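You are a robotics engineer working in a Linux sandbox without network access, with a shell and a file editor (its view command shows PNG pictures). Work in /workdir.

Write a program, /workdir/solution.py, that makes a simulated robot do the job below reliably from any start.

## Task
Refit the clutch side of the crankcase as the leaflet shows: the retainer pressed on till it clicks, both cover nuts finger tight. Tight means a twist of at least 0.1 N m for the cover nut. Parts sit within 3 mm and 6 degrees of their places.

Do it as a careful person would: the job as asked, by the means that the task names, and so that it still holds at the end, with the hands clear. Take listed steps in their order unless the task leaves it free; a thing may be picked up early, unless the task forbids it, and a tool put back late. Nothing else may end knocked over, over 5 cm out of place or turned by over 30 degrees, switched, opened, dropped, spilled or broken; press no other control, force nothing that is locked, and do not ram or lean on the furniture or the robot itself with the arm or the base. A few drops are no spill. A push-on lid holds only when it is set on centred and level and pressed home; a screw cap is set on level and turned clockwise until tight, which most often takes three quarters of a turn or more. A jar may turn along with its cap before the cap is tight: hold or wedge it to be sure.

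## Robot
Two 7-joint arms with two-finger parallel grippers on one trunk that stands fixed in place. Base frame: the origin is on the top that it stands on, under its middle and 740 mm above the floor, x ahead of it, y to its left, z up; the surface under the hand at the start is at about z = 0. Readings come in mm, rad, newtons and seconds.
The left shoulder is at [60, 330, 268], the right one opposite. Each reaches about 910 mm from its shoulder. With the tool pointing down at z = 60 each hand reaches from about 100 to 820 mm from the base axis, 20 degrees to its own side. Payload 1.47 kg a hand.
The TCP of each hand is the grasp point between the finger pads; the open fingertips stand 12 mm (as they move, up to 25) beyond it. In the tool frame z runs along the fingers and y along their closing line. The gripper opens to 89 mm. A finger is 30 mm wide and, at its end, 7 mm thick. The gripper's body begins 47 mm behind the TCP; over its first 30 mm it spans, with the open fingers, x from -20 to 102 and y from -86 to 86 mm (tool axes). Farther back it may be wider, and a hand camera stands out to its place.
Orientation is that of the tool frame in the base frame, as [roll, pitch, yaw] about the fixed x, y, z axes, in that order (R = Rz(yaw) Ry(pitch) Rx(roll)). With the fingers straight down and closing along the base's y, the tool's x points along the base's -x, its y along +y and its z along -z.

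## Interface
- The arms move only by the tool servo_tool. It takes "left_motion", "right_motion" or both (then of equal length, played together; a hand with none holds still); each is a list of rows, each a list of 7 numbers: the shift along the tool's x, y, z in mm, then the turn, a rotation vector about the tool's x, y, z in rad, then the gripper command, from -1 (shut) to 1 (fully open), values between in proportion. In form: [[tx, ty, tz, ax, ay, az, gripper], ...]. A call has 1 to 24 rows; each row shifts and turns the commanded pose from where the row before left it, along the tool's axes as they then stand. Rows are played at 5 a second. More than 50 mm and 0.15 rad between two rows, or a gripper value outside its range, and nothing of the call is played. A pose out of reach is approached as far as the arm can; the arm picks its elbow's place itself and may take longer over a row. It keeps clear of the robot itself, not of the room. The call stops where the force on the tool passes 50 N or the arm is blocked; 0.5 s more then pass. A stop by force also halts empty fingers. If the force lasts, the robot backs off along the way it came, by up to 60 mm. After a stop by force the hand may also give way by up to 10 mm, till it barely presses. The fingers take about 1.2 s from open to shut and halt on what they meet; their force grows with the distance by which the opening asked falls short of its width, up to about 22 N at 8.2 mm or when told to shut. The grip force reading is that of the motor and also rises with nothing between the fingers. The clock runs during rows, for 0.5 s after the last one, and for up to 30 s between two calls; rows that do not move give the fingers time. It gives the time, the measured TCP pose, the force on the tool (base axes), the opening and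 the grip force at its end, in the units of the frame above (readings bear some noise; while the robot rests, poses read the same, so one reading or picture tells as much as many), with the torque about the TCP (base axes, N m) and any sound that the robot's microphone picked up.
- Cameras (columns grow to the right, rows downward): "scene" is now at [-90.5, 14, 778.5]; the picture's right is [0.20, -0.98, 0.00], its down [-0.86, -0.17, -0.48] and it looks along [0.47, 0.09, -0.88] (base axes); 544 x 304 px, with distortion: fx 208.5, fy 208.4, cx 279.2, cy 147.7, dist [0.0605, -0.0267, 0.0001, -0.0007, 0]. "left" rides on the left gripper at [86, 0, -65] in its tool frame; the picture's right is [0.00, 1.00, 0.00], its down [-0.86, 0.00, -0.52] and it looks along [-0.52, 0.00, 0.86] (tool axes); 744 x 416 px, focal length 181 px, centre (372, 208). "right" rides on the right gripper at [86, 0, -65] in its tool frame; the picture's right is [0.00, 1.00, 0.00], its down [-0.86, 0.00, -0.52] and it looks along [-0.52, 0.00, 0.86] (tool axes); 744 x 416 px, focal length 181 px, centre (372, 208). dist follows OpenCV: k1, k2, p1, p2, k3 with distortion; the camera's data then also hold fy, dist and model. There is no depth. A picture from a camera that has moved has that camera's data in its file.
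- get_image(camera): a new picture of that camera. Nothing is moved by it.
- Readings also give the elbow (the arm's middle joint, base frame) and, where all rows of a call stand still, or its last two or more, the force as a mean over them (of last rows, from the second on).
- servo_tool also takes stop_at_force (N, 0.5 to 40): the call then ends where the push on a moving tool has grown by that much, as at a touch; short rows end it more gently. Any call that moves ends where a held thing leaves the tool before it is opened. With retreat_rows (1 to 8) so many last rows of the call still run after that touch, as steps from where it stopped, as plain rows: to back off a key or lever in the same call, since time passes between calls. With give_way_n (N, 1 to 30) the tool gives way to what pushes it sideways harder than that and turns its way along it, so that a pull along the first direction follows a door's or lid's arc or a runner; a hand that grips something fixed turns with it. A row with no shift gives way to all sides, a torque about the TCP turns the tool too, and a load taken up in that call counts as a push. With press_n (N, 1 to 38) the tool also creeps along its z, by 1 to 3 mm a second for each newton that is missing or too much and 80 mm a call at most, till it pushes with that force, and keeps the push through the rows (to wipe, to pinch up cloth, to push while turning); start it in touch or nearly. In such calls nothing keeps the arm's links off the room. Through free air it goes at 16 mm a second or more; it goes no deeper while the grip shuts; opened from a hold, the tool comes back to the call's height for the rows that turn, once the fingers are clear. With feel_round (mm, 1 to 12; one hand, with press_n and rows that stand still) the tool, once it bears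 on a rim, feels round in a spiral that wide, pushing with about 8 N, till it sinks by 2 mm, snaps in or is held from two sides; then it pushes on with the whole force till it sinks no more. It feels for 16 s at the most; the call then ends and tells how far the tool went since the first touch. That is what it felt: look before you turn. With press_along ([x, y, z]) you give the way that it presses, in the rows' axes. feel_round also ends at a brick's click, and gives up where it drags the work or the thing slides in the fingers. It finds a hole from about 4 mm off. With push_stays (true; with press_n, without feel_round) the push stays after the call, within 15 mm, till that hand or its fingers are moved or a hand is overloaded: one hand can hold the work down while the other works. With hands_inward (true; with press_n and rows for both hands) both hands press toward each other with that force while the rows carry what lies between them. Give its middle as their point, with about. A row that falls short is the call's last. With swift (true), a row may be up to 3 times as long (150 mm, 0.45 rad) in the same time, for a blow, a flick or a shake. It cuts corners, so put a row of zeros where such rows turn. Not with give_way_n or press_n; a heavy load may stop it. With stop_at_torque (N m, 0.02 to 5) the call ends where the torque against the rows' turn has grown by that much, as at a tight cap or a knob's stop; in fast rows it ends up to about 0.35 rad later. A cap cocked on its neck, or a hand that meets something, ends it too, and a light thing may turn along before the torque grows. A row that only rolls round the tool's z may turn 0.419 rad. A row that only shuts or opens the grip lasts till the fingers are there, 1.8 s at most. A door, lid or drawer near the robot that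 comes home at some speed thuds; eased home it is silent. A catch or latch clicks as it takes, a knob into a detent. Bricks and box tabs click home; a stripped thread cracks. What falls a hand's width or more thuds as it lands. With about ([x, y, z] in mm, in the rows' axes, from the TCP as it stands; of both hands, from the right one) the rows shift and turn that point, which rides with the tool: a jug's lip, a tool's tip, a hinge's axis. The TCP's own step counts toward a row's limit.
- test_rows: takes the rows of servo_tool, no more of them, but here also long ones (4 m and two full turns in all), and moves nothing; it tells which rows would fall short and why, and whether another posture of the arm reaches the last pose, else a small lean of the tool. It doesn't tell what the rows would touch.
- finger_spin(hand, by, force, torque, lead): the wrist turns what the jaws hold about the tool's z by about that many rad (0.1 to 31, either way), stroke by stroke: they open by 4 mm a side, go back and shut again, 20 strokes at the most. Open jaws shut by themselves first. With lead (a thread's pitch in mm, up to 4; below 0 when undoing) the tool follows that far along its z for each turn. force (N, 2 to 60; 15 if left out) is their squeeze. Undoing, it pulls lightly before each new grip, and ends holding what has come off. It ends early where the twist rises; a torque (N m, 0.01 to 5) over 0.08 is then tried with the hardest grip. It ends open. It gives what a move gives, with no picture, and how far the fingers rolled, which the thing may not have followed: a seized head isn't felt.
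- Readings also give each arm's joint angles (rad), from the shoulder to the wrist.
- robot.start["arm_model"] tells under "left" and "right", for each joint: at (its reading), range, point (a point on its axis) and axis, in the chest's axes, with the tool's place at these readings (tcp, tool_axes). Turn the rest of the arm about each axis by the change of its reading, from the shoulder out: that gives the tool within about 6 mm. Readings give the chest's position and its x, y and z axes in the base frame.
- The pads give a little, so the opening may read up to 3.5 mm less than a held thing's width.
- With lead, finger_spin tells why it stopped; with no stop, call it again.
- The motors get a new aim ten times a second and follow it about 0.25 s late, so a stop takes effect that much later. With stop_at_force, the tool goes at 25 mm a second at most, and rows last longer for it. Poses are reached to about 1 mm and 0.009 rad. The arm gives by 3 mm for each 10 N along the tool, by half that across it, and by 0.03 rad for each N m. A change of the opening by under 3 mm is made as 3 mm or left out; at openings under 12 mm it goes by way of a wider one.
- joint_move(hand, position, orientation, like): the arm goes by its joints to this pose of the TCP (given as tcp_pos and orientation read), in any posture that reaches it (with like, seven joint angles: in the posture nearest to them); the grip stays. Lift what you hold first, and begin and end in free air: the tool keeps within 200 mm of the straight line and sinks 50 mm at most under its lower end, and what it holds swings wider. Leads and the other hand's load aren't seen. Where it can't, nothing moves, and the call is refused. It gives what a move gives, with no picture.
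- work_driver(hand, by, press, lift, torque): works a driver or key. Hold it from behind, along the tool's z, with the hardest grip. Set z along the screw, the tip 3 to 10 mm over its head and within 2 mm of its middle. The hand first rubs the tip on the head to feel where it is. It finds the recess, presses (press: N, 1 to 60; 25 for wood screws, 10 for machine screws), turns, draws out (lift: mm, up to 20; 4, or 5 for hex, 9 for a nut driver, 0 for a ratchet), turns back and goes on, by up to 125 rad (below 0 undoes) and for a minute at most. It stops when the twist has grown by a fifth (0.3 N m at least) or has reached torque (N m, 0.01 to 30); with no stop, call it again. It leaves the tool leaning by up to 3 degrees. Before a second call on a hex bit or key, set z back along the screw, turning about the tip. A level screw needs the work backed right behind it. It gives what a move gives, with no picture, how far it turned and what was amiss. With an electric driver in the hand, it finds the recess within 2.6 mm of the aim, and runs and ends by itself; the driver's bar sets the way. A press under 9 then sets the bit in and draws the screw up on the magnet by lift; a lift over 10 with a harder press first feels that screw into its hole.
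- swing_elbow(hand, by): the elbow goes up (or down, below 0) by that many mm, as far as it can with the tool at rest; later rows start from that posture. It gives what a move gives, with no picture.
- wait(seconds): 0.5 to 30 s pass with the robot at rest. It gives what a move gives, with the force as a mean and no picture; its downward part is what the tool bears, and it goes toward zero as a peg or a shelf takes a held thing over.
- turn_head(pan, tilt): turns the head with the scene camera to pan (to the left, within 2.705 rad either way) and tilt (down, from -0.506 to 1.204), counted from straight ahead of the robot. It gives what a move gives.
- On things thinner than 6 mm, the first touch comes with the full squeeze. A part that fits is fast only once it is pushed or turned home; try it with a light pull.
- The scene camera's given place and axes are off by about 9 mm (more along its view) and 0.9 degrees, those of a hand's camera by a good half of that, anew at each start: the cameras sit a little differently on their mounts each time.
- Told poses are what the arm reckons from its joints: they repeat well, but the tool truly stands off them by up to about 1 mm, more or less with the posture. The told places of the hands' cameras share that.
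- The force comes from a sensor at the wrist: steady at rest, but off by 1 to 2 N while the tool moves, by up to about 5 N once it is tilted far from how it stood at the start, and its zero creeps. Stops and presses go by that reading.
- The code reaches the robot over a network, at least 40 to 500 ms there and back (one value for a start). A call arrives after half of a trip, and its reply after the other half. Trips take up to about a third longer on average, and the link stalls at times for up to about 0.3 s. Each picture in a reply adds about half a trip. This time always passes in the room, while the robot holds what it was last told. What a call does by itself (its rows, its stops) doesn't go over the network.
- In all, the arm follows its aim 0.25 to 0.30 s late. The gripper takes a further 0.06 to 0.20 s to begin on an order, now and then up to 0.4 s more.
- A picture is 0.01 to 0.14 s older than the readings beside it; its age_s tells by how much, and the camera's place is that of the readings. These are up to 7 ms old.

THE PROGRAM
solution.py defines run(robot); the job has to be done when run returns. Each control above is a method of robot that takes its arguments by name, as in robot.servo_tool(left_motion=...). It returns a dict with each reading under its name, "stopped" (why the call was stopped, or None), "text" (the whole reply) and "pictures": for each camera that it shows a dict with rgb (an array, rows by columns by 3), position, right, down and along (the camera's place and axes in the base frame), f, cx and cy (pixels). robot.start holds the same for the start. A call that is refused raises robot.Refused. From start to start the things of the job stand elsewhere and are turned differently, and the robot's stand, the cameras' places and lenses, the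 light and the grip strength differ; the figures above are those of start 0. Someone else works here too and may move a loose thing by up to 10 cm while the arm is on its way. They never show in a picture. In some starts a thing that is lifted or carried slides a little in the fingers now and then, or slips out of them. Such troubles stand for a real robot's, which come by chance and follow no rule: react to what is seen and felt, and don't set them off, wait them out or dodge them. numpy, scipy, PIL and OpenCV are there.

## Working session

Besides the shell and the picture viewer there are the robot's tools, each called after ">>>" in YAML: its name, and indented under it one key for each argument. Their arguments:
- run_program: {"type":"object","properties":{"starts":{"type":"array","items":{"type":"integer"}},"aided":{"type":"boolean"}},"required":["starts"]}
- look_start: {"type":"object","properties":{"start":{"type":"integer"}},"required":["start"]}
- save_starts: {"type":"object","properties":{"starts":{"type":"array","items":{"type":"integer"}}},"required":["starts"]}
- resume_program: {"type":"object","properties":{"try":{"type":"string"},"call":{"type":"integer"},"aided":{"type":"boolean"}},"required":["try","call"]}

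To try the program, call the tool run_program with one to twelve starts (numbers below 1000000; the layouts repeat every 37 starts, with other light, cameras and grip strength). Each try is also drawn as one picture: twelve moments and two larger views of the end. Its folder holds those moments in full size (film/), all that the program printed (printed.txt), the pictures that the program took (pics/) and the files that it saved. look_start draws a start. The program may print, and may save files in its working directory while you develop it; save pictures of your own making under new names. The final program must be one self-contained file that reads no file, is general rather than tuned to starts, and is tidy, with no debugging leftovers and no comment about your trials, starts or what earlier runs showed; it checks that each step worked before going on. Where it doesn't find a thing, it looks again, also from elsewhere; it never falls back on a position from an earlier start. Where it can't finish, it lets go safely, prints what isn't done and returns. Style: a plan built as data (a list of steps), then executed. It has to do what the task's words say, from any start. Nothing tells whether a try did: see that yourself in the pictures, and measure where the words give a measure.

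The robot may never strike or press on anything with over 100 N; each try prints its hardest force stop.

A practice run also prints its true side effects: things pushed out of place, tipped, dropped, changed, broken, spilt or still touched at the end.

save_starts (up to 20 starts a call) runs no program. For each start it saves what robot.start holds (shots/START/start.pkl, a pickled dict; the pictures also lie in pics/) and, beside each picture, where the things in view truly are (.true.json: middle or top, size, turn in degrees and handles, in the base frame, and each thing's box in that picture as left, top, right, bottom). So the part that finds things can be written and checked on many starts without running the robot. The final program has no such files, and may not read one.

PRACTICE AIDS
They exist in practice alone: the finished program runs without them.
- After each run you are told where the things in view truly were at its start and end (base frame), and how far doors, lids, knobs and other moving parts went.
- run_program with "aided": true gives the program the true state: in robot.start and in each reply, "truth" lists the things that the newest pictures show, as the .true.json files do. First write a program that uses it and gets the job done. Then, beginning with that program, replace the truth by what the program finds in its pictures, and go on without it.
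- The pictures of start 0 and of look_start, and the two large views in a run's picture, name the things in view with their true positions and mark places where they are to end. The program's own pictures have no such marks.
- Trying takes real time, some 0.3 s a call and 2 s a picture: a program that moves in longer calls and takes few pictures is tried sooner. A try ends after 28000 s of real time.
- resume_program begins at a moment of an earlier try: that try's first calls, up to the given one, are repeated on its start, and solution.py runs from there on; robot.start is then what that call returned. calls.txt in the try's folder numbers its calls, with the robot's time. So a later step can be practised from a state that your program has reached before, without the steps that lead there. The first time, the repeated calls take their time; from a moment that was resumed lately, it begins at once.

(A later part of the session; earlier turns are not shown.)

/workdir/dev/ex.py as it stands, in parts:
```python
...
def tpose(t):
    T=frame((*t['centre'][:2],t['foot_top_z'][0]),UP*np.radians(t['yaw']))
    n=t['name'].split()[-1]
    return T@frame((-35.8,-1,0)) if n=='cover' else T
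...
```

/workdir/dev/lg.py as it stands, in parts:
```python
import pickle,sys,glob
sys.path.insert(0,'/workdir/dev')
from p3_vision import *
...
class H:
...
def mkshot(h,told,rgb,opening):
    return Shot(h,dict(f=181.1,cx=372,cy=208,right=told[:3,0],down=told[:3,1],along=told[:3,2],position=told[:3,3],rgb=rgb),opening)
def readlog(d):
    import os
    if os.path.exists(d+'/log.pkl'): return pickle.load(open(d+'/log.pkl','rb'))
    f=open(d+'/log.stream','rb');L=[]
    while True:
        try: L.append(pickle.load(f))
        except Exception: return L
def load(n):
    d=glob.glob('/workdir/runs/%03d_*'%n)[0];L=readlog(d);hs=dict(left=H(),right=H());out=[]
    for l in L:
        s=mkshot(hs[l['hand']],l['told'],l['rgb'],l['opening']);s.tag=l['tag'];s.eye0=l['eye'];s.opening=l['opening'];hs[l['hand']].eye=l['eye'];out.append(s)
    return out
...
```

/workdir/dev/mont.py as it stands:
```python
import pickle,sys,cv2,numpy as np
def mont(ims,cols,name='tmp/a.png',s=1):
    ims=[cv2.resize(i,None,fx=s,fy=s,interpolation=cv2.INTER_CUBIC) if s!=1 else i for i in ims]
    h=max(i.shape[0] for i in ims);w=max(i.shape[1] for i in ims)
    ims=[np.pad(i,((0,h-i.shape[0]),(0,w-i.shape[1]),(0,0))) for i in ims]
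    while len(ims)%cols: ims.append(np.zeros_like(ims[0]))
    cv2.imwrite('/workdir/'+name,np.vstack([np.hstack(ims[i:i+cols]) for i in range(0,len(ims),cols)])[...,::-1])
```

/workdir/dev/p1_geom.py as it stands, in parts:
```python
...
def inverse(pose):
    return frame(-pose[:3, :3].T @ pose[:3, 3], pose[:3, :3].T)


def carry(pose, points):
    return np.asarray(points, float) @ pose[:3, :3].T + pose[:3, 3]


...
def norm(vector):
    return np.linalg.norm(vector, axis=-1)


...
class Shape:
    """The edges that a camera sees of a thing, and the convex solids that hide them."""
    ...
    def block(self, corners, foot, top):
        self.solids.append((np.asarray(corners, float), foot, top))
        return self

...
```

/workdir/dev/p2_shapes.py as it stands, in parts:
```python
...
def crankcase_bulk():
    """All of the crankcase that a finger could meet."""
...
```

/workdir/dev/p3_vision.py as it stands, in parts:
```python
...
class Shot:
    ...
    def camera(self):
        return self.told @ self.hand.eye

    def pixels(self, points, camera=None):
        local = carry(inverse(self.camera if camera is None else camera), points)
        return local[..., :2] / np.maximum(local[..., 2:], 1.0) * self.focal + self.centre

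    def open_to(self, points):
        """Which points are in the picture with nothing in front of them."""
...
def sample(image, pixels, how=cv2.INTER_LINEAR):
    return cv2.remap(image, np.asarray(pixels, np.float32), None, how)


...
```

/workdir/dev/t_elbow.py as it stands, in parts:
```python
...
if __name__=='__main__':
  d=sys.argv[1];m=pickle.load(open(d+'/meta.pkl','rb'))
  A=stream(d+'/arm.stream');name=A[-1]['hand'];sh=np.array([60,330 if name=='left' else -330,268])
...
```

>>> run_program:
  starts: [14,15,16,17,18,20,21,22,23,24]
  aided: true

```text
start 14: the program ran to its end; ended at 146 s after 98 calls; force stops 0; side effects: none; picture: runs/016_start14/film.png
truly, at the start (base frame, mm): needle bearing middle [706.0, 426.0, 7.0], turned 35.0 degrees; clutch drum middle [410.0, 538.0, 13.0], turned -27.0 degrees; rim sprocket middle [771.0, 447.0, 4.0], turned 173.0 degrees; steel side plate middle [244.0, 324.0, 23.0], turned -111.0 degrees; sprocket cover middle [367.0, 33.0, 18.0], turned 152.0 degrees; push-on retainer middle [333.0, 428.0, 5.0], turned 60.0 degrees; cover nut middle [427.0, 255.0, 14.0], turned 31.0 degrees; cover nut middle [177.0, 145.0, 6.0], turned -73.0 degrees; clutch leaflet middle [692.0, 167.0, 133.0], turned -134.0 degrees
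truly, at the end (base frame, mm): needle bearing middle [706.0, 426.0, 7.0], turned 35.0 degrees; clutch drum middle [410.0, 538.0, 13.0], turned -27.0 degrees; rim sprocket middle [771.0, 447.0, 4.0], turned 173.0 degrees; steel side plate middle [244.0, 324.0, 23.0], turned -111.0 degrees; sprocket cover middle [367.0, 33.0, 18.0], turned 152.0 degrees; push-on retainer middle [333.0, 428.0, 5.0], turned 60.0 degrees; square parts board middle [624.0, 528.0, 8.0], turned -135.0 degrees; clutch leaflet middle [692.0, 167.0, 133.0], turned -134.0 degrees
wall 489.0 cal [0.61 0.61 0.64] leaflet 0.8
11 things
done 146.0

start 15: the program ran to its end; ended at 129 s after 92 calls; force stops 0; side effects: none; picture: runs/016_start15/film.png
truly, at the start (base frame, mm): needle bearing middle [570.0, 218.0, 7.0], turned 1.0 degrees; clutch drum middle [430.0, 586.0, 18.0], turned -115.0 degrees; rim sprocket middle [525.0, 427.0, 14.0], turned 71.0 degrees; steel side plate middle [154.0, 197.0, 23.0], turned -155.0 degrees; sprocket cover middle [193.0, -97.0, 18.0], turned 43.0 degrees; push-on retainer middle [307.0, 390.0, 5.0], turned -7.0 degrees; cover nut middle [459.0, 156.0, 6.0], turned 102.0 degrees; cover nut middle [228.0, 305.0, 6.0], turned 55.0 degrees; clutch leaflet middle [558.0, 6.0, 133.0], turned -138.0 degrees; square parts board middle [520.0, 520.0, 8.0], turned -113.0 degrees
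truly, at the end (base frame, mm): clutch drum middle [430.0, 586.0, 18.0], turned -115.0 degrees; rim sprocket middle [525.0, 427.0, 14.0], turned 71.0 degrees; steel side plate middle [154.0, 197.0, 23.0], turned -155.0 degrees; sprocket cover middle [193.0, -97.0, 18.0], turned 43.0 degrees; push-on retainer middle [307.0, 390.0, 5.0], turned -7.0 degrees; cover nut middle [228.0, 305.0, 6.0], turned 55.0 degrees; square parts board middle [520.0, 520.0, 8.0], turned -113.0 degrees; narrow parts board middle [115.0, 178.0, 11.0], turned -155.0 degrees
wall 512.0 cal [0.68 0.65 0.7 ] leaflet 0.74
11 things
done 128.6

start 16: the program ran to its end; ended at 137 s after 92 calls; force stops 0; side effects: none; picture: runs/016_start16/film.png
truly, at the start (base frame, mm): needle bearing middle [644.0, 302.0, 7.0], turned -69.0 degrees; clutch drum middle [359.0, 427.0, 13.0], turned 20.0 degrees; rim sprocket middle [749.0, 442.0, 4.0], turned -101.0 degrees; steel side plate middle [234.0, 270.0, 23.0], turned -161.0 degrees; sprocket cover middle [344.0, -13.0, 18.0], turned -49.0 degrees; push-on retainer middle [387.0, 161.0, 5.0], turned -5.0 degrees; cover nut middle [457.0, 107.0, 6.0], turned 87.0 degrees; cover nut middle [362.0, 120.0, 6.0], turned -90.0 degrees; square parts board middle [624.0, 528.0, 8.0], turned -135.0 degrees; narrow parts board middle [193.0, 256.0, 11.0], turned -161.0 degrees; clutch leaflet middle [733.0, 175.0, 133.0], turned -136.0 degrees
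truly, at the end (base frame, mm): needle bearing middle [644.0, 302.0, 7.0], turned -69.0 degrees; clutch drum middle [359.0, 427.0, 13.0], turned 20.0 degrees; rim sprocket middle [749.0, 442.0, 4.0], turned -101.0 degrees; steel side plate middle [234.0, 270.0, 23.0], turned -161.0 degrees; sprocket cover middle [344.0, -13.0, 18.0], turned -49.0 degrees; push-on retainer middle [387.0, 161.0, 5.0], turned -5.0 degrees; square parts board middle [624.0, 528.0, 8.0], turned -135.0 degrees; clutch leaflet middle [733.0, 175.0, 133.0], turned -136.0 degrees
wall 510.0 cal [0.64 0.64 0.65] leaflet 0.78
11 things
done 136.3

start 17: the program ran to its end; ended at 133 s after 90 calls; force stops 0; side effects: none; picture: runs/016_start17/film.png
truly, at the start (base frame, mm): needle bearing middle [670.0, 319.0, 7.0], turned -171.0 degrees; clutch drum middle [554.0, 451.0, 22.0], turned -17.0 degrees; rim sprocket middle [739.0, 508.0, 11.0], turned -42.0 degrees; steel side plate middle [170.0, 272.0, 23.0], turned -137.0 degrees; sprocket cover middle [228.0, 45.0, 18.0], turned 6.0 degrees; push-on retainer middle [670.0, 419.0, 5.0], turned -145.0 degrees; cover nut middle [335.0, 409.0, 6.0], turned 91.0 degrees; cover nut middle [532.0, 251.0, 6.0], turned 69.0 degrees; clutch leaflet middle [742.0, 174.0, 133.0], turned -128.0 degrees; square parts board middle [624.0, 528.0, 8.0], turned -135.0 degrees
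truly, at the end (base frame, mm): needle bearing middle [670.0, 319.0, 7.0], turned -171.0 degrees; clutch drum middle [554.0, 451.0, 22.0], turned -17.0 degrees; rim sprocket middle [739.0, 508.0, 11.0], turned -42.0 degrees; steel side plate middle [170.0, 272.0, 23.0], turned -137.0 degrees; sprocket cover middle [228.0, 45.0, 18.0], turned 6.0 degrees; push-on retainer middle [670.0, 419.0, 5.0], turned -145.0 degrees; square parts board middle [624.0, 528.0, 8.0], turned -135.0 degrees; clutch leaflet middle [742.0, 174.0, 133.0], turned -128.0 degrees
wall 500.0 cal [0.68 0.69 0.68] leaflet 0.75
11 things
done 132.4

start 18: the program ran to its end; ended at 133 s after 88 calls; force stops 0; side effects: none; picture: runs/016_start18/film.png
truly, at the start (base frame, mm): needle bearing middle [789.0, 494.0, 7.0], turned 118.0 degrees; clutch drum middle [827.0, 596.0, 13.0], turned 128.0 degrees; rim sprocket middle [715.0, 517.0, 4.0], turned -78.0 degrees; steel side plate middle [322.0, 296.0, 23.0], turned -129.0 degrees; sprocket cover middle [473.0, 85.0, 18.0], turned 43.0 degrees; push-on retainer middle [698.0, 588.0, 15.0], turned -93.0 degrees; cover nut middle [339.0, 467.0, 6.0], turned -47.0 degrees; cover nut middle [283.0, 413.0, 6.0], turned 50.0 degrees; narrow parts board middle [294.0, 262.0, 11.0], turned -129.0 degrees; square parts board middle [636.0, 638.0, 8.0], turned -131.0 degrees
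truly, at the end (base frame, mm): needle bearing middle [789.0, 494.0, 7.0], turned 118.0 degrees; clutch drum middle [827.0, 596.0, 13.0], turned 128.0 degrees; rim sprocket middle [715.0, 517.0, 4.0], turned -78.0 degrees; steel side plate middle [322.0, 296.0, 23.0], turned -129.0 degrees; sprocket cover middle [473.0, 85.0, 18.0], turned 43.0 degrees; push-on retainer middle [698.0, 588.0, 15.0], turned -93.0 degrees; square parts board middle [636.0, 638.0, 8.0], turned -131.0 degrees; clutch leaflet middle [823.0, 292.0, 133.0], turned -124.0 degrees
wall 500.0 cal [0.69 0.67 0.7 ] leaflet 0.79
11 things
done 132.6

start 20: the program ran to its end; ended at 142 s after 99 calls; force stops 0; side effects: none; picture: runs/016_start20/film.png
truly, at the start (base frame, mm): needle bearing middle [280.0, 542.0, 17.0], turned -45.0 degrees; clutch drum middle [368.0, 460.0, 18.0], turned -34.0 degrees; rim sprocket middle [166.0, 495.0, 13.0], turned 56.0 degrees; steel side plate middle [105.0, 158.0, 23.0], turned -87.0 degrees; sprocket cover middle [403.0, -101.0, 18.0], turned 165.0 degrees; push-on retainer middle [403.0, 621.0, 5.0], turned 144.0 degrees; cover nut middle [406.0, 294.0, 6.0], turned -39.0 degrees; cover nut middle [420.0, 173.0, 6.0], turned -121.0 degrees; clutch leaflet middle [560.0, 345.0, 133.0], turned -93.0 degrees; square parts board middle [255.0, 504.0, 8.0], turned -89.0 degrees
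truly, at the end (base frame, mm): needle bearing middle [280.0, 542.0, 17.0], turned -45.0 degrees; clutch drum middle [368.0, 460.0, 18.0], turned -34.0 degrees; rim sprocket middle [166.0, 495.0, 13.0], turned 56.0 degrees; steel side plate middle [105.0, 158.0, 23.0], turned -87.0 degrees; sprocket cover middle [403.0, -101.0, 18.0], turned 165.0 degrees; push-on retainer middle [403.0, 621.0, 5.0], turned 144.0 degrees; square parts board middle [255.0, 504.0, 8.0], turned -89.0 degrees; clutch leaflet middle [560.0, 345.0, 133.0], turned -93.0 degrees
wall 498.0 cal [0.63 0.68 0.69] leaflet 0.76
11 things
done 142.0

start 21: the program ran to its end; ended at 142 s after 89 calls; force stops 0; side effects: none; picture: runs/016_start21/film.png
truly, at the start (base frame, mm): needle bearing middle [650.0, 688.0, 17.0], turned -132.0 degrees; clutch drum middle [684.0, 440.0, 13.0], turned -92.0 degrees; rim sprocket middle [592.0, 396.0, 9.0], turned -68.0 degrees; steel side plate middle [272.0, 412.0, 23.0], turned -104.0 degrees; sprocket cover middle [417.0, 74.0, 18.0], turned -23.0 degrees; push-on retainer middle [416.0, 488.0, 5.0], turned 166.0 degrees; cover nut middle [443.0, 326.0, 14.0], turned -28.0 degrees; cover nut middle [305.0, 166.0, 6.0], turned -42.0 degrees; narrow parts board middle [262.0, 369.0, 11.0], turned -104.0 degrees; square parts board middle [707.0, 624.0, 8.0], turned -152.0 degrees
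truly, at the end (base frame, mm): needle bearing middle [650.0, 688.0, 17.0], turned -132.0 degrees; clutch drum middle [684.0, 440.0, 13.0], turned -92.0 degrees; rim sprocket middle [592.0, 396.0, 9.0], turned -68.0 degrees; steel side plate middle [272.0, 412.0, 23.0], turned -104.0 degrees; sprocket cover middle [417.0, 74.0, 18.0], turned -23.0 degrees; push-on retainer middle [416.0, 488.0, 5.0], turned 166.0 degrees; square parts board middle [707.0, 624.0, 8.0], turned -152.0 degrees; narrow parts board middle [262.0, 369.0, 11.0], turned -104.0 degrees; clutch leaflet middle [732.0, 236.0, 133.0], turned -134.0 degrees
wall 491.0 cal [0.69 0.67 0.67] leaflet 0.78
11 things
done 141.8

start 22: the program ran to its end; ended at 118 s after 87 calls; force stops 0; side effects: none; picture: runs/016_start22/film.png
truly, at the start (base frame, mm): needle bearing middle [565.0, 301.0, 7.0], turned -4.0 degrees; clutch drum middle [507.0, 563.0, 17.0], turned 148.0 degrees; rim sprocket middle [695.0, 489.0, 14.0], turned 9.0 degrees; steel side plate middle [316.0, 435.0, 23.0], turned -107.0 degrees; sprocket cover middle [402.0, 136.0, 18.0], turned -64.0 degrees; push-on retainer middle [616.0, 396.0, 5.0], turned 18.0 degrees; cover nut middle [227.0, 327.0, 8.0], turned -110.0 degrees; cover nut middle [254.0, 201.0, 6.0], turned 96.0 degrees; narrow parts board middle [303.0, 393.0, 11.0], turned -107.0 degrees
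truly, at the end (base frame, mm): clutch drum middle [507.0, 563.0, 17.0], turned 148.0 degrees; rim sprocket middle [695.0, 489.0, 14.0], turned 9.0 degrees; steel side plate middle [316.0, 435.0, 23.0], turned -107.0 degrees; sprocket cover middle [402.0, 136.0, 18.0], turned -64.0 degrees; push-on retainer middle [616.0, 396.0, 5.0], turned 18.0 degrees; square parts board middle [765.0, 543.0, 8.0], turned -145.0 degrees; clutch leaflet middle [793.0, 245.0, 133.0], turned -130.0 degrees; narrow parts board middle [303.0, 393.0, 11.0], turned -107.0 degrees
wall 494.0 cal [0.65 0.67 0.69] leaflet 0.78
11 things
done 118.3

start 23: the program ran to its end; ended at 141 s after 86 calls; force stops 0; side effects: none; picture: runs/016_start23/film.png
truly, at the start (base frame, mm): needle bearing middle [571.0, 299.0, 7.0], turned -72.0 degrees; clutch drum middle [821.0, 523.0, 13.0], turned 22.0 degrees; rim sprocket middle [691.0, 399.0, 4.0], turned -1.0 degrees; steel side plate middle [323.0, 291.0, 23.0], turned -135.0 degrees; sprocket cover middle [375.0, 164.0, 18.0], turned -130.0 degrees; push-on retainer middle [762.0, 467.0, 5.0], turned 39.0 degrees; cover nut middle [555.0, 238.0, 6.0], turned -83.0 degrees; cover nut middle [224.0, 134.0, 6.0], turned -62.0 degrees; narrow parts board middle [292.0, 260.0, 11.0], turned -135.0 degrees; clutch leaflet middle [696.0, 174.0, 133.0], turned -132.0 degrees
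truly, at the end (base frame, mm): clutch drum middle [821.0, 523.0, 13.0], turned 22.0 degrees; rim sprocket middle [691.0, 399.0, 4.0], turned -1.0 degrees; steel side plate middle [323.0, 291.0, 23.0], turned -135.0 degrees; sprocket cover middle [375.0, 164.0, 18.0], turned -130.0 degrees; push-on retainer middle [762.0, 467.0, 5.0], turned 39.0 degrees; square parts board middle [695.0, 599.0, 8.0], turned -135.0 degrees; clutch leaflet middle [696.0, 174.0, 133.0], turned -132.0 degrees
wall 494.0 cal [0.67 0.67 0.7 ] leaflet 0.77
11 things
done 140.0

start 24: the program ran to its end; ended at 157 s after 87 calls; force stops 0; side effects: none; picture: runs/016_start24/film.png
truly, at the start (base frame, mm): needle bearing middle [418.0, 531.0, 7.0], turned 152.0 degrees; clutch drum middle [677.0, 428.0, 13.0], turned 120.0 degrees; rim sprocket middle [493.0, 725.0, 4.0], turned 63.0 degrees; steel side plate middle [283.0, 330.0, 23.0], turned -125.0 degrees; sprocket cover middle [363.0, 26.0, 18.0], turned -135.0 degrees; push-on retainer middle [622.0, 618.0, 11.0], turned 98.0 degrees; cover nut middle [535.0, 265.0, 6.0], turned 95.0 degrees; cover nut middle [558.0, 302.0, 6.0], turned 124.0 degrees; clutch leaflet middle [727.0, 189.0, 133.0], turned -130.0 degrees; narrow parts board middle [258.0, 294.0, 11.0], turned -125.0 degrees
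truly, at the end (base frame, mm): needle bearing middle [371.0, 579.0, 7.0], turned 143.0 degrees; clutch drum middle [677.0, 428.0, 13.0], turned 120.0 degrees; rim sprocket middle [493.0, 725.0, 4.0], turned 63.0 degrees; steel side plate middle [283.0, 330.0, 23.0], turned -125.0 degrees; sprocket cover middle [363.0, 26.0, 18.0], turned -135.0 degrees; push-on retainer middle [622.0, 618.0, 11.0], turned 98.0 degrees; square parts board middle [743.0, 585.0, 8.0], turned -152.0 degrees; clutch leaflet middle [727.0, 189.0, 133.0], turned -130.0 degrees
wall 504.0 cal [0.69 0.68 0.69] leaflet 0.79
11 things
done 156.6
```

>>> run_program:
  starts: [25,27,28,29,30,31,32,33,35,36]
  aided: true

```text
start 25: the program ran to its end; ended at 129 s after 93 calls; force stops 0; side effects: none; picture: runs/017_start25/film.png
truly, at the start (base frame, mm): needle bearing middle [347.0, 383.0, 7.0], turned 8.0 degrees; clutch drum middle [577.0, 293.0, 13.0], turned -163.0 degrees; rim sprocket middle [358.0, 546.0, 4.0], turned 125.0 degrees; steel side plate middle [278.0, 202.0, 23.0], turned -140.0 degrees; sprocket cover middle [344.0, -40.0, 18.0], turned 176.0 degrees; push-on retainer middle [543.0, 634.0, 5.0], turned 145.0 degrees; cover nut middle [206.0, 283.0, 6.0], turned -123.0 degrees; cover nut middle [224.0, 412.0, 6.0], turned -18.0 degrees; clutch leaflet middle [722.0, 198.0, 133.0], turned -134.0 degrees; narrow parts board middle [244.0, 174.0, 11.0], turned -140.0 degrees; square parts board middle [624.0, 528.0, 8.0], turned -135.0 degrees
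truly, at the end (base frame, mm): clutch drum middle [577.0, 293.0, 13.0], turned -163.0 degrees; rim sprocket middle [358.0, 546.0, 4.0], turned 125.0 degrees; steel side plate middle [278.0, 202.0, 23.0], turned -140.0 degrees; sprocket cover middle [357.0, -106.0, 18.0], turned 176.0 degrees; push-on retainer middle [543.0, 634.0, 5.0], turned 145.0 degrees; cover nut middle [224.0, 412.0, 6.0], turned -18.0 degrees; square parts board middle [624.0, 528.0, 8.0], turned -135.0 degrees
wall 515.0 cal [0.65 0.67 0.68] leaflet 0.77
11 things
done 128.8

start 27: the program ran to its end; ended at 152 s after 96 calls; force stops 0; side effects: none; picture: runs/017_start27/film.png
truly, at the start (base frame, mm): needle bearing middle [574.0, 312.0, 7.0], turned -100.0 degrees; clutch drum middle [629.0, 440.0, 13.0], turned -13.0 degrees; rim sprocket middle [467.0, 627.0, 13.0], turned -26.0 degrees; steel side plate middle [220.0, 318.0, 23.0], turned -109.0 degrees; sprocket cover middle [322.0, 2.0, 18.0], turned -41.0 degrees; push-on retainer middle [367.0, 469.0, 5.0], turned 12.0 degrees; cover nut middle [339.0, 352.0, 14.0], turned 130.0 degrees; cover nut middle [476.0, 245.0, 6.0], turned 160.0 degrees; square parts board middle [555.0, 595.0, 8.0], turned -129.0 degrees; clutch leaflet middle [657.0, 115.0, 133.0], turned -129.0 degrees; narrow parts board middle [206.0, 276.0, 11.0], turned -109.0 degrees
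truly, at the end (base frame, mm): clutch drum middle [629.0, 440.0, 13.0], turned -13.0 degrees; rim sprocket middle [467.0, 627.0, 13.0], turned -26.0 degrees; steel side plate middle [220.0, 318.0, 23.0], turned -109.0 degrees; sprocket cover middle [322.0, 2.0, 18.0], turned -41.0 degrees; push-on retainer middle [367.0, 469.0, 5.0], turned 12.0 degrees; square parts board middle [555.0, 595.0, 8.0], turned -129.0 degrees; narrow parts board middle [206.0, 276.0, 11.0], turned -109.0 degrees
wall 506.0 cal [0.66 0.65 0.69] leaflet 0.75
11 things
done 151.4

start 28: the program ran to its end; ended at 125 s after 95 calls; force stops 0; side effects: none; picture: runs/017_start28/film.png
truly, at the start (base frame, mm): needle bearing middle [633.0, 403.0, 7.0], turned 117.0 degrees; clutch drum middle [612.0, 560.0, 23.0], turned -7.0 degrees; rim sprocket middle [521.0, 535.0, 14.0], turned 135.0 degrees; steel side plate middle [202.0, 261.0, 23.0], turned -143.0 degrees; sprocket cover middle [329.0, 11.0, 18.0], turned 85.0 degrees; push-on retainer middle [531.0, 265.0, 5.0], turned 171.0 degrees; cover nut middle [402.0, 450.0, 6.0], turned -112.0 degrees; cover nut middle [443.0, 201.0, 6.0], turned 73.0 degrees; square parts board middle [595.0, 578.0, 8.0], turned -136.0 degrees; narrow parts board middle [167.0, 234.0, 11.0], turned -143.0 degrees
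truly, at the end (base frame, mm): needle bearing middle [633.0, 403.0, 7.0], turned 117.0 degrees; clutch drum middle [612.0, 560.0, 23.0], turned -7.0 degrees; rim sprocket middle [521.0, 535.0, 14.0], turned 135.0 degrees; steel side plate middle [202.0, 261.0, 23.0], turned -143.0 degrees; sprocket cover middle [329.0, 11.0, 18.0], turned 85.0 degrees; push-on retainer middle [531.0, 265.0, 5.0], turned 171.0 degrees; cover nut middle [443.0, 201.0, 6.0], turned 73.0 degrees; square parts board middle [595.0, 578.0, 8.0], turned -136.0 degrees; clutch leaflet middle [722.0, 231.0, 133.0], turned -128.0 degrees
wall 514.0 cal [0.65 0.65 0.68] leaflet 0.8
11 things
done 124.8

start 29: the program ran to its end; ended at 138 s after 101 calls; force stops 0; side effects: none; picture: runs/017_start29/film.png
truly, at the start (base frame, mm): needle bearing middle [316.0, 483.0, 7.0], turned 112.0 degrees; clutch drum middle [354.0, 576.0, 13.0], turned 78.0 degrees; rim sprocket middle [412.0, 653.0, 4.0], turned 106.0 degrees; steel side plate middle [237.0, 194.0, 23.0], turned -139.0 degrees; sprocket cover middle [305.0, 1.0, 18.0], turned -62.0 degrees; push-on retainer middle [611.0, 530.0, 15.0], turned 46.0 degrees; clutch leaflet middle [651.0, 145.0, 133.0], turned -119.0 degrees; narrow parts board middle [204.0, 165.0, 11.0], turned -139.0 degrees
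truly, at the end (base frame, mm): needle bearing middle [316.0, 483.0, 7.0], turned 112.0 degrees; clutch drum middle [425.0, 556.0, 13.0], turned 80.0 degrees; rim sprocket middle [412.0, 653.0, 4.0], turned 106.0 degrees; steel side plate middle [237.0, 194.0, 23.0], turned -139.0 degrees; sprocket cover middle [305.0, 1.0, 18.0], turned -62.0 degrees; push-on retainer middle [611.0, 530.0, 15.0], turned 46.0 degrees; cover nut middle [40.0, 154.0, 6.0], turned -7.0 degrees; cover nut middle [64.0, 229.0, 6.0], turned -132.0 degrees; square parts board middle [650.0, 541.0, 8.0], turned -137.0 degrees; clutch leaflet middle [651.0, 145.0, 133.0], turned -119.0 degrees
wall 519.0 cal [0.67 0.65 0.68] leaflet 0.8
11 things
done 138.0

start 30: the program ran to its end; ended at 130 s after 90 calls; force stops 0; side effects: none; picture: runs/017_start30/film.png
truly, at the start (base frame, mm): needle bearing middle [316.0, 635.0, 7.0], turned -114.0 degrees; clutch drum middle [565.0, 312.0, 13.0], turned 104.0 degrees; rim sprocket middle [710.0, 441.0, 4.0], turned 60.0 degrees; steel side plate middle [216.0, 296.0, 23.0], turned -112.0 degrees; sprocket cover middle [294.0, 63.0, 18.0], turned 136.0 degrees; push-on retainer middle [716.0, 558.0, 15.0], turned -64.0 degrees; cover nut middle [499.0, 281.0, 6.0], turned -13.0 degrees; cover nut middle [156.0, 94.0, 6.0], turned 132.0 degrees; clutch leaflet middle [672.0, 181.0, 133.0], turned -133.0 degrees
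truly, at the end (base frame, mm): needle bearing middle [316.0, 635.0, 7.0], turned -114.0 degrees; clutch drum middle [565.0, 312.0, 13.0], turned 104.0 degrees; rim sprocket middle [710.0, 441.0, 4.0], turned 60.0 degrees; steel side plate middle [216.0, 296.0, 23.0], turned -112.0 degrees; sprocket cover middle [354.0, 87.0, 18.0], turned 133.0 degrees; push-on retainer middle [716.0, 558.0, 15.0], turned -64.0 degrees; square parts board middle [620.0, 569.0, 8.0], turned -137.0 degrees; clutch leaflet middle [672.0, 181.0, 133.0], turned -133.0 degrees
wall 502.0 cal [0.68 0.66 0.69] leaflet 0.78
11 things
done 129.5

start 31: the program ran to its end; ended at 144 s after 93 calls; force stops 0; side effects: none; picture: runs/017_start31/film.png
truly, at the start (base frame, mm): needle bearing middle [429.0, 492.0, 7.0], turned 152.0 degrees; clutch drum middle [468.0, 244.0, 13.0], turned 142.0 degrees; rim sprocket middle [561.0, 287.0, 4.0], turned 146.0 degrees; steel side plate middle [202.0, 293.0, 23.0], turned -141.0 degrees; sprocket cover middle [332.0, 74.0, 18.0], turned 49.0 degrees; push-on retainer middle [616.0, 600.0, 15.0], turned 132.0 degrees; cover nut middle [446.0, 160.0, 6.0], turned -65.0 degrees; clutch leaflet middle [730.0, 219.0, 133.0], turned -128.0 degrees; square parts board middle [629.0, 568.0, 8.0], turned -113.0 degrees; narrow parts board middle [168.0, 266.0, 11.0], turned -141.0 degrees
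truly, at the end (base frame, mm): needle bearing middle [429.0, 492.0, 7.0], turned 152.0 degrees; clutch drum middle [468.0, 244.0, 13.0], turned 142.0 degrees; rim sprocket middle [561.0, 287.0, 4.0], turned 146.0 degrees; steel side plate middle [202.0, 293.0, 23.0], turned -141.0 degrees; sprocket cover middle [332.0, 74.0, 18.0], turned 49.0 degrees; push-on retainer middle [616.0, 600.0, 15.0], turned 132.0 degrees; cover nut middle [137.0, 199.0, 16.0], turned -65.0 degrees; square parts board middle [629.0, 568.0, 8.0], turned -113.0 degrees; clutch leaflet middle [730.0, 219.0, 133.0], turned -128.0 degrees; narrow parts board middle [168.0, 266.0, 11.0], turned -141.0 degrees
wall 502.0 cal [0.65 0.65 0.66] leaflet 0.8
11 things
done 143.2

start 32: the program ran to its end; ended at 123 s after 85 calls; force stops 0; side effects: none; picture: runs/017_start32/film.png
truly, at the start (base frame, mm): needle bearing middle [565.0, 540.0, 15.0], turned 72.0 degrees; clutch drum middle [466.0, 651.0, 13.0], turned -161.0 degrees; rim sprocket middle [603.0, 590.0, 14.0], turned -145.0 degrees; steel side plate middle [294.0, 450.0, 23.0], turned -108.0 degrees; sprocket cover middle [372.0, 143.0, 18.0], turned -125.0 degrees; push-on retainer middle [599.0, 677.0, 5.0], turned 136.0 degrees; cover nut middle [268.0, 184.0, 6.0], turned 169.0 degrees; cover nut middle [215.0, 201.0, 6.0], turned -141.0 degrees; narrow parts board middle [281.0, 408.0, 11.0], turned -108.0 degrees
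truly, at the end (base frame, mm): needle bearing middle [565.0, 540.0, 15.0], turned 72.0 degrees; clutch drum middle [466.0, 651.0, 13.0], turned -161.0 degrees; rim sprocket middle [603.0, 590.0, 14.0], turned -145.0 degrees; steel side plate middle [294.0, 450.0, 23.0], turned -108.0 degrees; sprocket cover middle [372.0, 143.0, 18.0], turned -125.0 degrees; push-on retainer middle [599.0, 677.0, 5.0], turned 136.0 degrees; cover nut middle [268.0, 184.0, 6.0], turned 169.0 degrees; cover nut middle [215.0, 201.0, 6.0], turned -141.0 degrees; square parts board middle [706.0, 588.0, 8.0], turned -143.0 degrees; clutch leaflet middle [769.0, 317.0, 133.0], turned -128.0 degrees; narrow parts board middle [281.0, 408.0, 11.0], turned -108.0 degrees
wall 504.0 cal [0.67 0.67 0.68] leaflet 0.84
11 things
done 123.0

start 33: the program ran to its end; ended at 121 s after 92 calls; force stops 0; side effects: none; picture: runs/017_start33/film.png
truly, at the start (base frame, mm): needle bearing middle [717.0, 454.0, 7.0], turned 92.0 degrees; clutch drum middle [436.0, 695.0, 13.0], turned 171.0 degrees; rim sprocket middle [736.0, 336.0, 4.0], turned -101.0 degrees; steel side plate middle [258.0, 201.0, 23.0], turned -136.0 degrees; sprocket cover middle [294.0, 77.0, 18.0], turned 42.0 degrees; push-on retainer middle [610.0, 309.0, 5.0], turned 57.0 degrees; cover nut middle [200.0, 274.0, 6.0], turned -24.0 degrees; cover nut middle [320.0, 257.0, 8.0], turned 124.0 degrees; square parts board middle [624.0, 528.0, 8.0], turned -135.0 degrees; clutch leaflet middle [598.0, 56.0, 133.0], turned -134.0 degrees; narrow parts board middle [226.0, 171.0, 11.0], turned -136.0 degrees
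truly, at the end (base frame, mm): needle bearing middle [717.0, 454.0, 7.0], turned 92.0 degrees; clutch drum middle [436.0, 695.0, 13.0], turned 171.0 degrees; rim sprocket middle [736.0, 336.0, 4.0], turned -101.0 degrees; steel side plate middle [258.0, 201.0, 23.0], turned -136.0 degrees; sprocket cover middle [294.0, 77.0, 18.0], turned 42.0 degrees; push-on retainer middle [610.0, 309.0, 5.0], turned 57.0 degrees; square parts board middle [624.0, 528.0, 8.0], turned -135.0 degrees; clutch leaflet middle [598.0, 56.0, 133.0], turned -134.0 degrees
wall 507.0 cal [0.67 0.67 0.66] leaflet 0.74
11 things
done 120.4

start 35: the program ran to its end; ended at 114 s after 90 calls; force stops 0; side effects: none; picture: runs/017_start35/film.png
truly, at the start (base frame, mm): needle bearing middle [845.0, 406.0, 7.0], turned -9.0 degrees; clutch drum middle [592.0, 279.0, 13.0], turned -142.0 degrees; rim sprocket middle [609.0, 375.0, 4.0], turned 92.0 degrees; steel side plate middle [230.0, 206.0, 23.0], turned -132.0 degrees; sprocket cover middle [290.0, 86.0, 18.0], turned -126.0 degrees; push-on retainer middle [731.0, 386.0, 5.0], turned 114.0 degrees; cover nut middle [412.0, 61.0, 6.0], turned -15.0 degrees; clutch leaflet middle [648.0, 95.0, 133.0], turned -135.0 degrees; square parts board middle [624.0, 528.0, 8.0], turned -135.0 degrees; narrow parts board middle [201.0, 174.0, 11.0], turned -132.0 degrees
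truly, at the end (base frame, mm): needle bearing middle [845.0, 406.0, 7.0], turned -9.0 degrees; clutch drum middle [592.0, 279.0, 13.0], turned -142.0 degrees; rim sprocket middle [609.0, 375.0, 4.0], turned 92.0 degrees; steel side plate middle [230.0, 206.0, 23.0], turned -132.0 degrees; sprocket cover middle [290.0, 86.0, 18.0], turned -126.0 degrees; push-on retainer middle [812.0, 402.0, 5.0], turned 117.0 degrees; cover nut middle [412.0, 61.0, 6.0], turned -15.0 degrees; cover nut middle [192.0, 330.0, 6.0], turned 89.0 degrees; square parts board middle [624.0, 528.0, 8.0], turned -135.0 degrees; clutch leaflet middle [648.0, 95.0, 133.0], turned -135.0 degrees
wall 498.0 cal [0.66 0.67 0.67] leaflet 0.79
11 things
done 113.9

start 36: the program ran to its end; ended at 136 s after 96 calls; force stops 0; side effects: none; picture: runs/017_start36/film.png
truly, at the start (base frame, mm): needle bearing middle [293.0, 457.0, 7.0], turned 54.0 degrees; clutch drum middle [655.0, 557.0, 18.0], turned -133.0 degrees; rim sprocket middle [396.0, 565.0, 4.0], turned -124.0 degrees; steel side plate middle [179.0, 143.0, 23.0], turned -132.0 degrees; sprocket cover middle [269.0, 29.0, 18.0], turned -143.0 degrees; push-on retainer middle [533.0, 432.0, 15.0], turned -10.0 degrees; cover nut middle [217.0, 296.0, 6.0], turned 157.0 degrees; clutch leaflet middle [614.0, 73.0, 133.0], turned -130.0 degrees; square parts board middle [622.0, 454.0, 8.0], turned -106.0 degrees; narrow parts board middle [149.0, 111.0, 11.0], turned -132.0 degrees
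truly, at the end (base frame, mm): needle bearing middle [293.0, 457.0, 7.0], turned 54.0 degrees; clutch drum middle [655.0, 557.0, 18.0], turned -133.0 degrees; rim sprocket middle [396.0, 565.0, 4.0], turned -124.0 degrees; steel side plate middle [179.0, 143.0, 23.0], turned -132.0 degrees; sprocket cover middle [269.0, 29.0, 18.0], turned -143.0 degrees; push-on retainer middle [533.0, 432.0, 15.0], turned -10.0 degrees; cover nut middle [54.0, 168.0, 6.0], turned 77.0 degrees; square parts board middle [622.0, 454.0, 8.0], turned -106.0 degrees; clutch leaflet middle [614.0, 73.0, 133.0], turned -130.0 degrees
wall 523.0 cal [0.69 0.67 0.69] leaflet 0.72
11 things
done 135.4
```

```bash
cd /workdir; cat > dev/data.py <<'E'
import sys;sys.path.insert(0,'/workdir/dev')
from lg import *
DIRS={}
for d in sorted(glob.glob('/workdir/runs/01[3-7]_*')):
    import os
    if os.path.exists(d+'/meta.pkl') and not d.endswith('014_start26') and not d.endswith('014_start10'): DIRS[int(d.split('start')[1])]=d
MOVED={24:'bearing',25:'cover',29:'drum',30:'cover',35:'retainer',4:'drum'}
def layout(s):
    d=DIRS[s];m=pickle.load(open(d+'/meta.pkl','rb'));h=H();m['shots']=[]
    L=readlog(d);h.eye=L[-1]['eye'];h.name=L[-1]['hand'];h.shoulder=np.array([60,330. if h.name=='left' else -330,268]);m['hand']=h
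    for l in L:
        x=mkshot(h,l['told'],l['rgb'],l['opening']);x.tag=l['tag'];x.opening=l['opening'];m['shots'].append(x)
    m['survey']=[x for x in m['shots'] if x.tag in('cal','survey')]
    m['parts']=[]
    for t in m['truth']:
        n=t['name'].split()[-1]
        if n in('board','leaflet'): continue
        c=np.array(t['centre']);ss=sorted([x for x in m['shots'] if x.tag==t['name']],key=lambda x:norm(x.camera[:3,3]-c))
        if n=='nut':
            other=[np.array(u['centre']) for u in m['truth'] if u['name']==t['name'] and u is not t]
            al=[x for x in m['shots'] if x.tag==t['name']]
            order=[u for u in m['truth'] if u['name']==t['name']]
            if len(al)==2*len(order): k=[u is t for u in order].index(True);ss=al[2*k:2*k+2]
            else: ss=[x for x in ss if norm(x.camera[:3,3]-c)<200][:2]
        m['parts'].append((n,t,ss))
    return m
def crop(x,c,mm=40,size=200):
    uv=x.pixels(np.array([c],float))[0];z=carry(inverse(x.camera),c)[2];k=size/(2*mm*x.focal/z)
    return cv2.warpAffine(x.rgb.clip(0,255).astype(np.uint8),np.array([[k,0,size/2-k*uv[0]],[0,k,size/2-k*uv[1]]]),(size,size),flags=cv2.INTER_CUBIC)
E
cat > dev/t1.py <<'E'
from data import *
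ims=[]
for s in range(37):
    m=layout(s)
    for n,t,ss in m['parts']:
        if t['tilt']>2:
            print(s,n,t['tilt'],t['foot_top_z'],end='; ')
            for x in ss[:2]:
                im=crop(x,t['centre'],dict(drum=55,sprocket=35).get(n,22),160);cv2.putText(im,'%d %s %d'%(s,n,t['tilt']),(2,12),0,.45,(255,255,0));ims.append(im)
mont(ims,8)
E
cd dev; python t1.py
```

```text
1 drum 16 [-2.0, 43.0]; 3 drum 11 [0.0, 36.0]; 3 bearing 90 [-3.0, 18.0]; 5 nut 40 [0.0, 19.0]; 6 sprocket 34 [-2.0, 29.0]; 7 drum 16 [-1.0, 42.0]; 15 drum 11 [0.0, 37.0]; 17 sprocket 22 [0.0, 22.0]; 19 sprocket 24 [-1.0, 23.0]; 20 drum 11 [-2.0, 38.0]; 20 sprocket 30 [-4.0, 29.0]; 21 sprocket 14 [-1.0, 19.0]; 22 nut 90 [-4.0, 19.0]; 22 drum 9 [-1.0, 35.0]; 22 sprocket 34 [-3.0, 30.0]; 24 retainer 39 [0.0, 21.0]; 27 sprocket 32 [-2.0, 28.0]; 33 nut 101 [-4.0, 19.0]; 34 drum 13 [-2.0, 41.0]; 34 retainer 35 [-1.0, 23.0]; 36 drum 11 [-2.0, 38.0]; 
```

View /workdir/tmp/a.png

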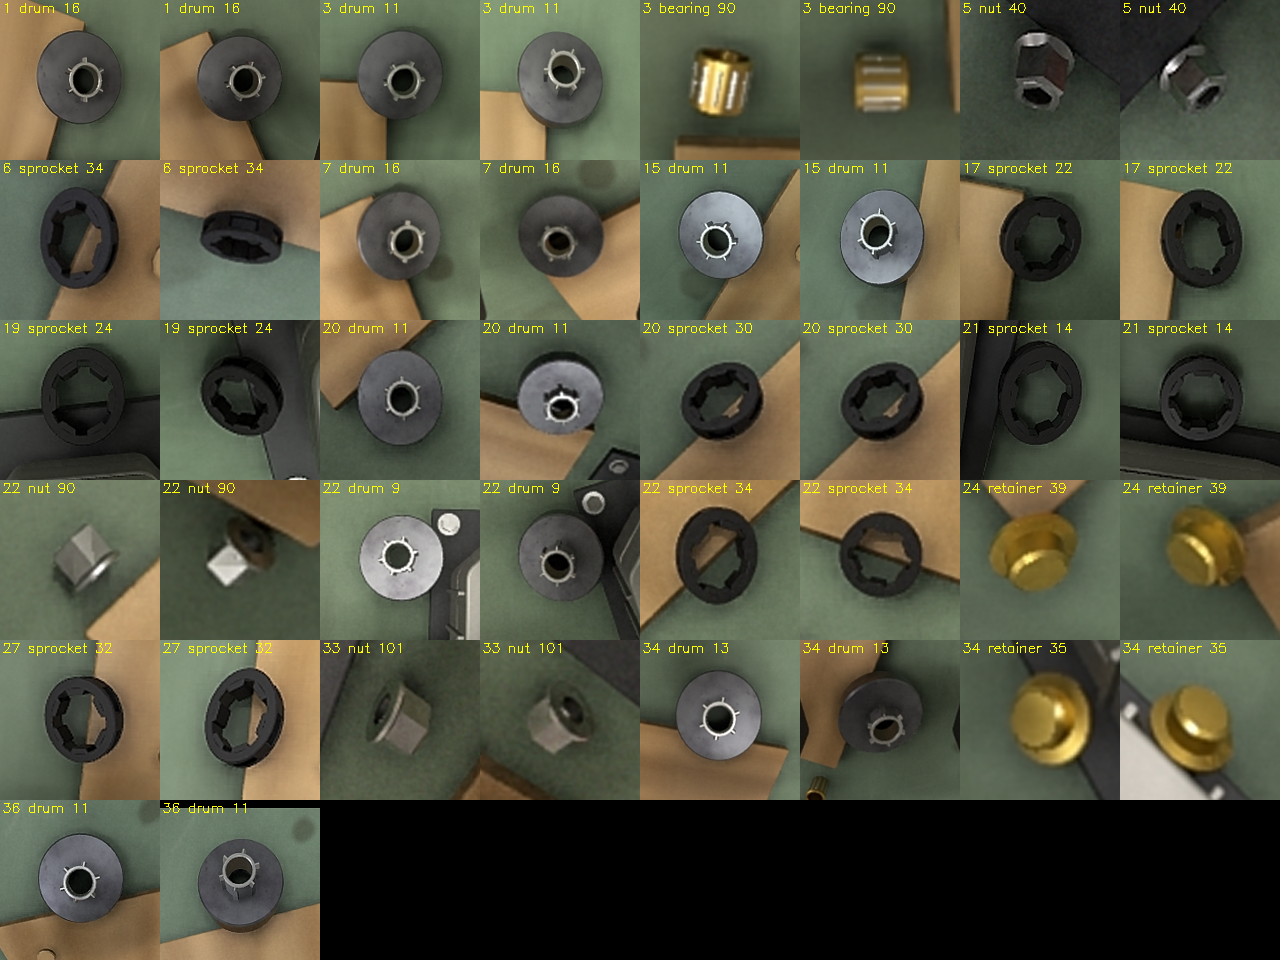

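```bash
cd /workdir/dev; cat > t1.py <<'E'
from data import *
rows={}
for s in range(0,37,2):
    m=layout(s);seen=set()
    for n,t,ss in m['parts']:
        if n in('nut','bearing','retainer') and n not in seen:
            seen.add(n);c=np.array(t['centre'])
            sv=[x for x in m['survey'] if x.open_to(c[None])[0]];sv.sort(key=lambda x:norm(x.camera[:3,3]-c))
            for k,x in enumerate(sv[:2]+ss[:1]):
                rows.setdefault((n,k),[]).append(crop(x,c,20,72))
ims=[i for k in sorted(rows) for i in rows[k][:18]]
mont(ims,18)
E
python t1.py
```

```text
(no output)
```

View /workdir/tmp/a.png

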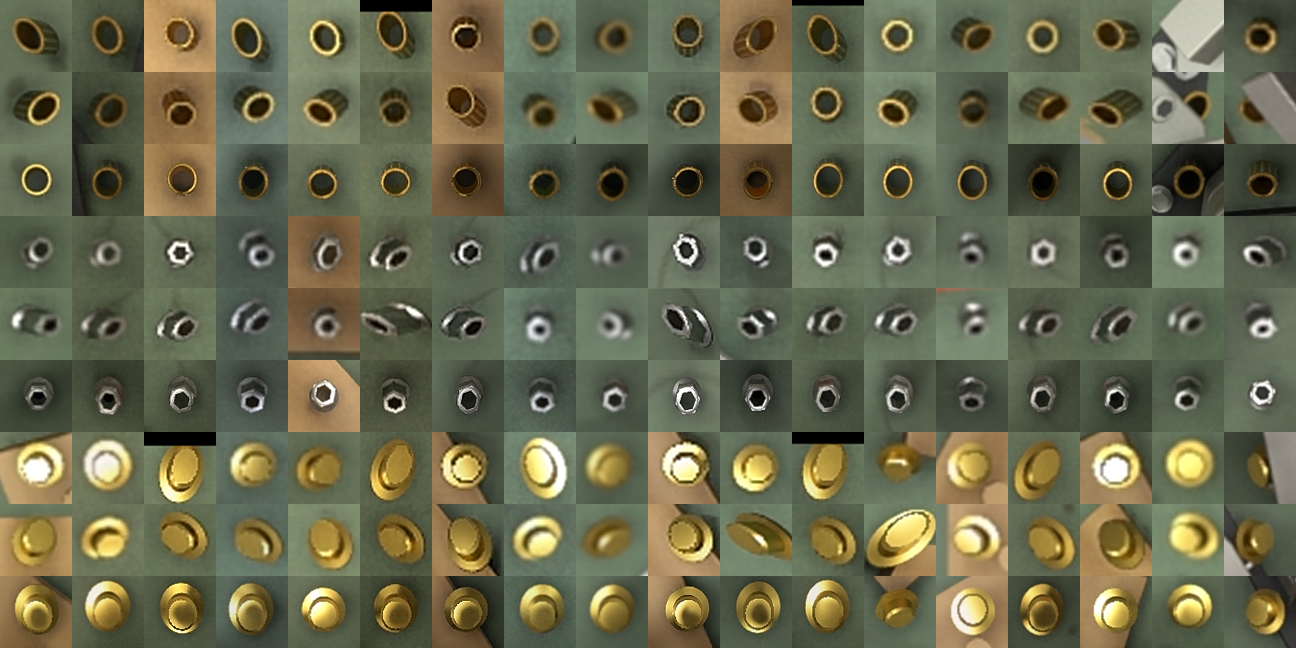

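```bash
cd /workdir/dev; cat > t1.py <<'E'
from data import *
ims=[]
for s in map(int,sys.argv[1:]):
    m=layout(s);case=m['case']
    pts=carry(case,np.dstack(np.meshgrid(np.arange(-480,560,1.7),np.arange(320,-330,-1.7),[9.0])))
    tot=0;w=0;bulk=crankcase_bulk();t0=__import__('time').time()
    for x in m['survey']:
        x.screens=[(Shape(1).block(DECK,8,52).block(PAD,52,70),case),(Shape(1).block(PAGE,-3,0),m['leaf']@ON_STAND)]
        ok=x.open_to(pts.reshape(-1,3)).reshape(pts.shape[:2])
        d=norm(pts-x.camera[:3,3]);k=ok*(250/d)**8
        tot=tot+sample(x.rgb,x.pixels(pts))*k[...,None];w=w+k
    print(__import__('time').time()-t0)
    ims.append((tot/(w[...,None]+1e-9)).astype(np.uint8))
mont(ims,2)
E
python t1.py 10 26 34 22
```

```text
4.894027948379517
4.116716384887695
7.162246942520142
4.367335319519043
```

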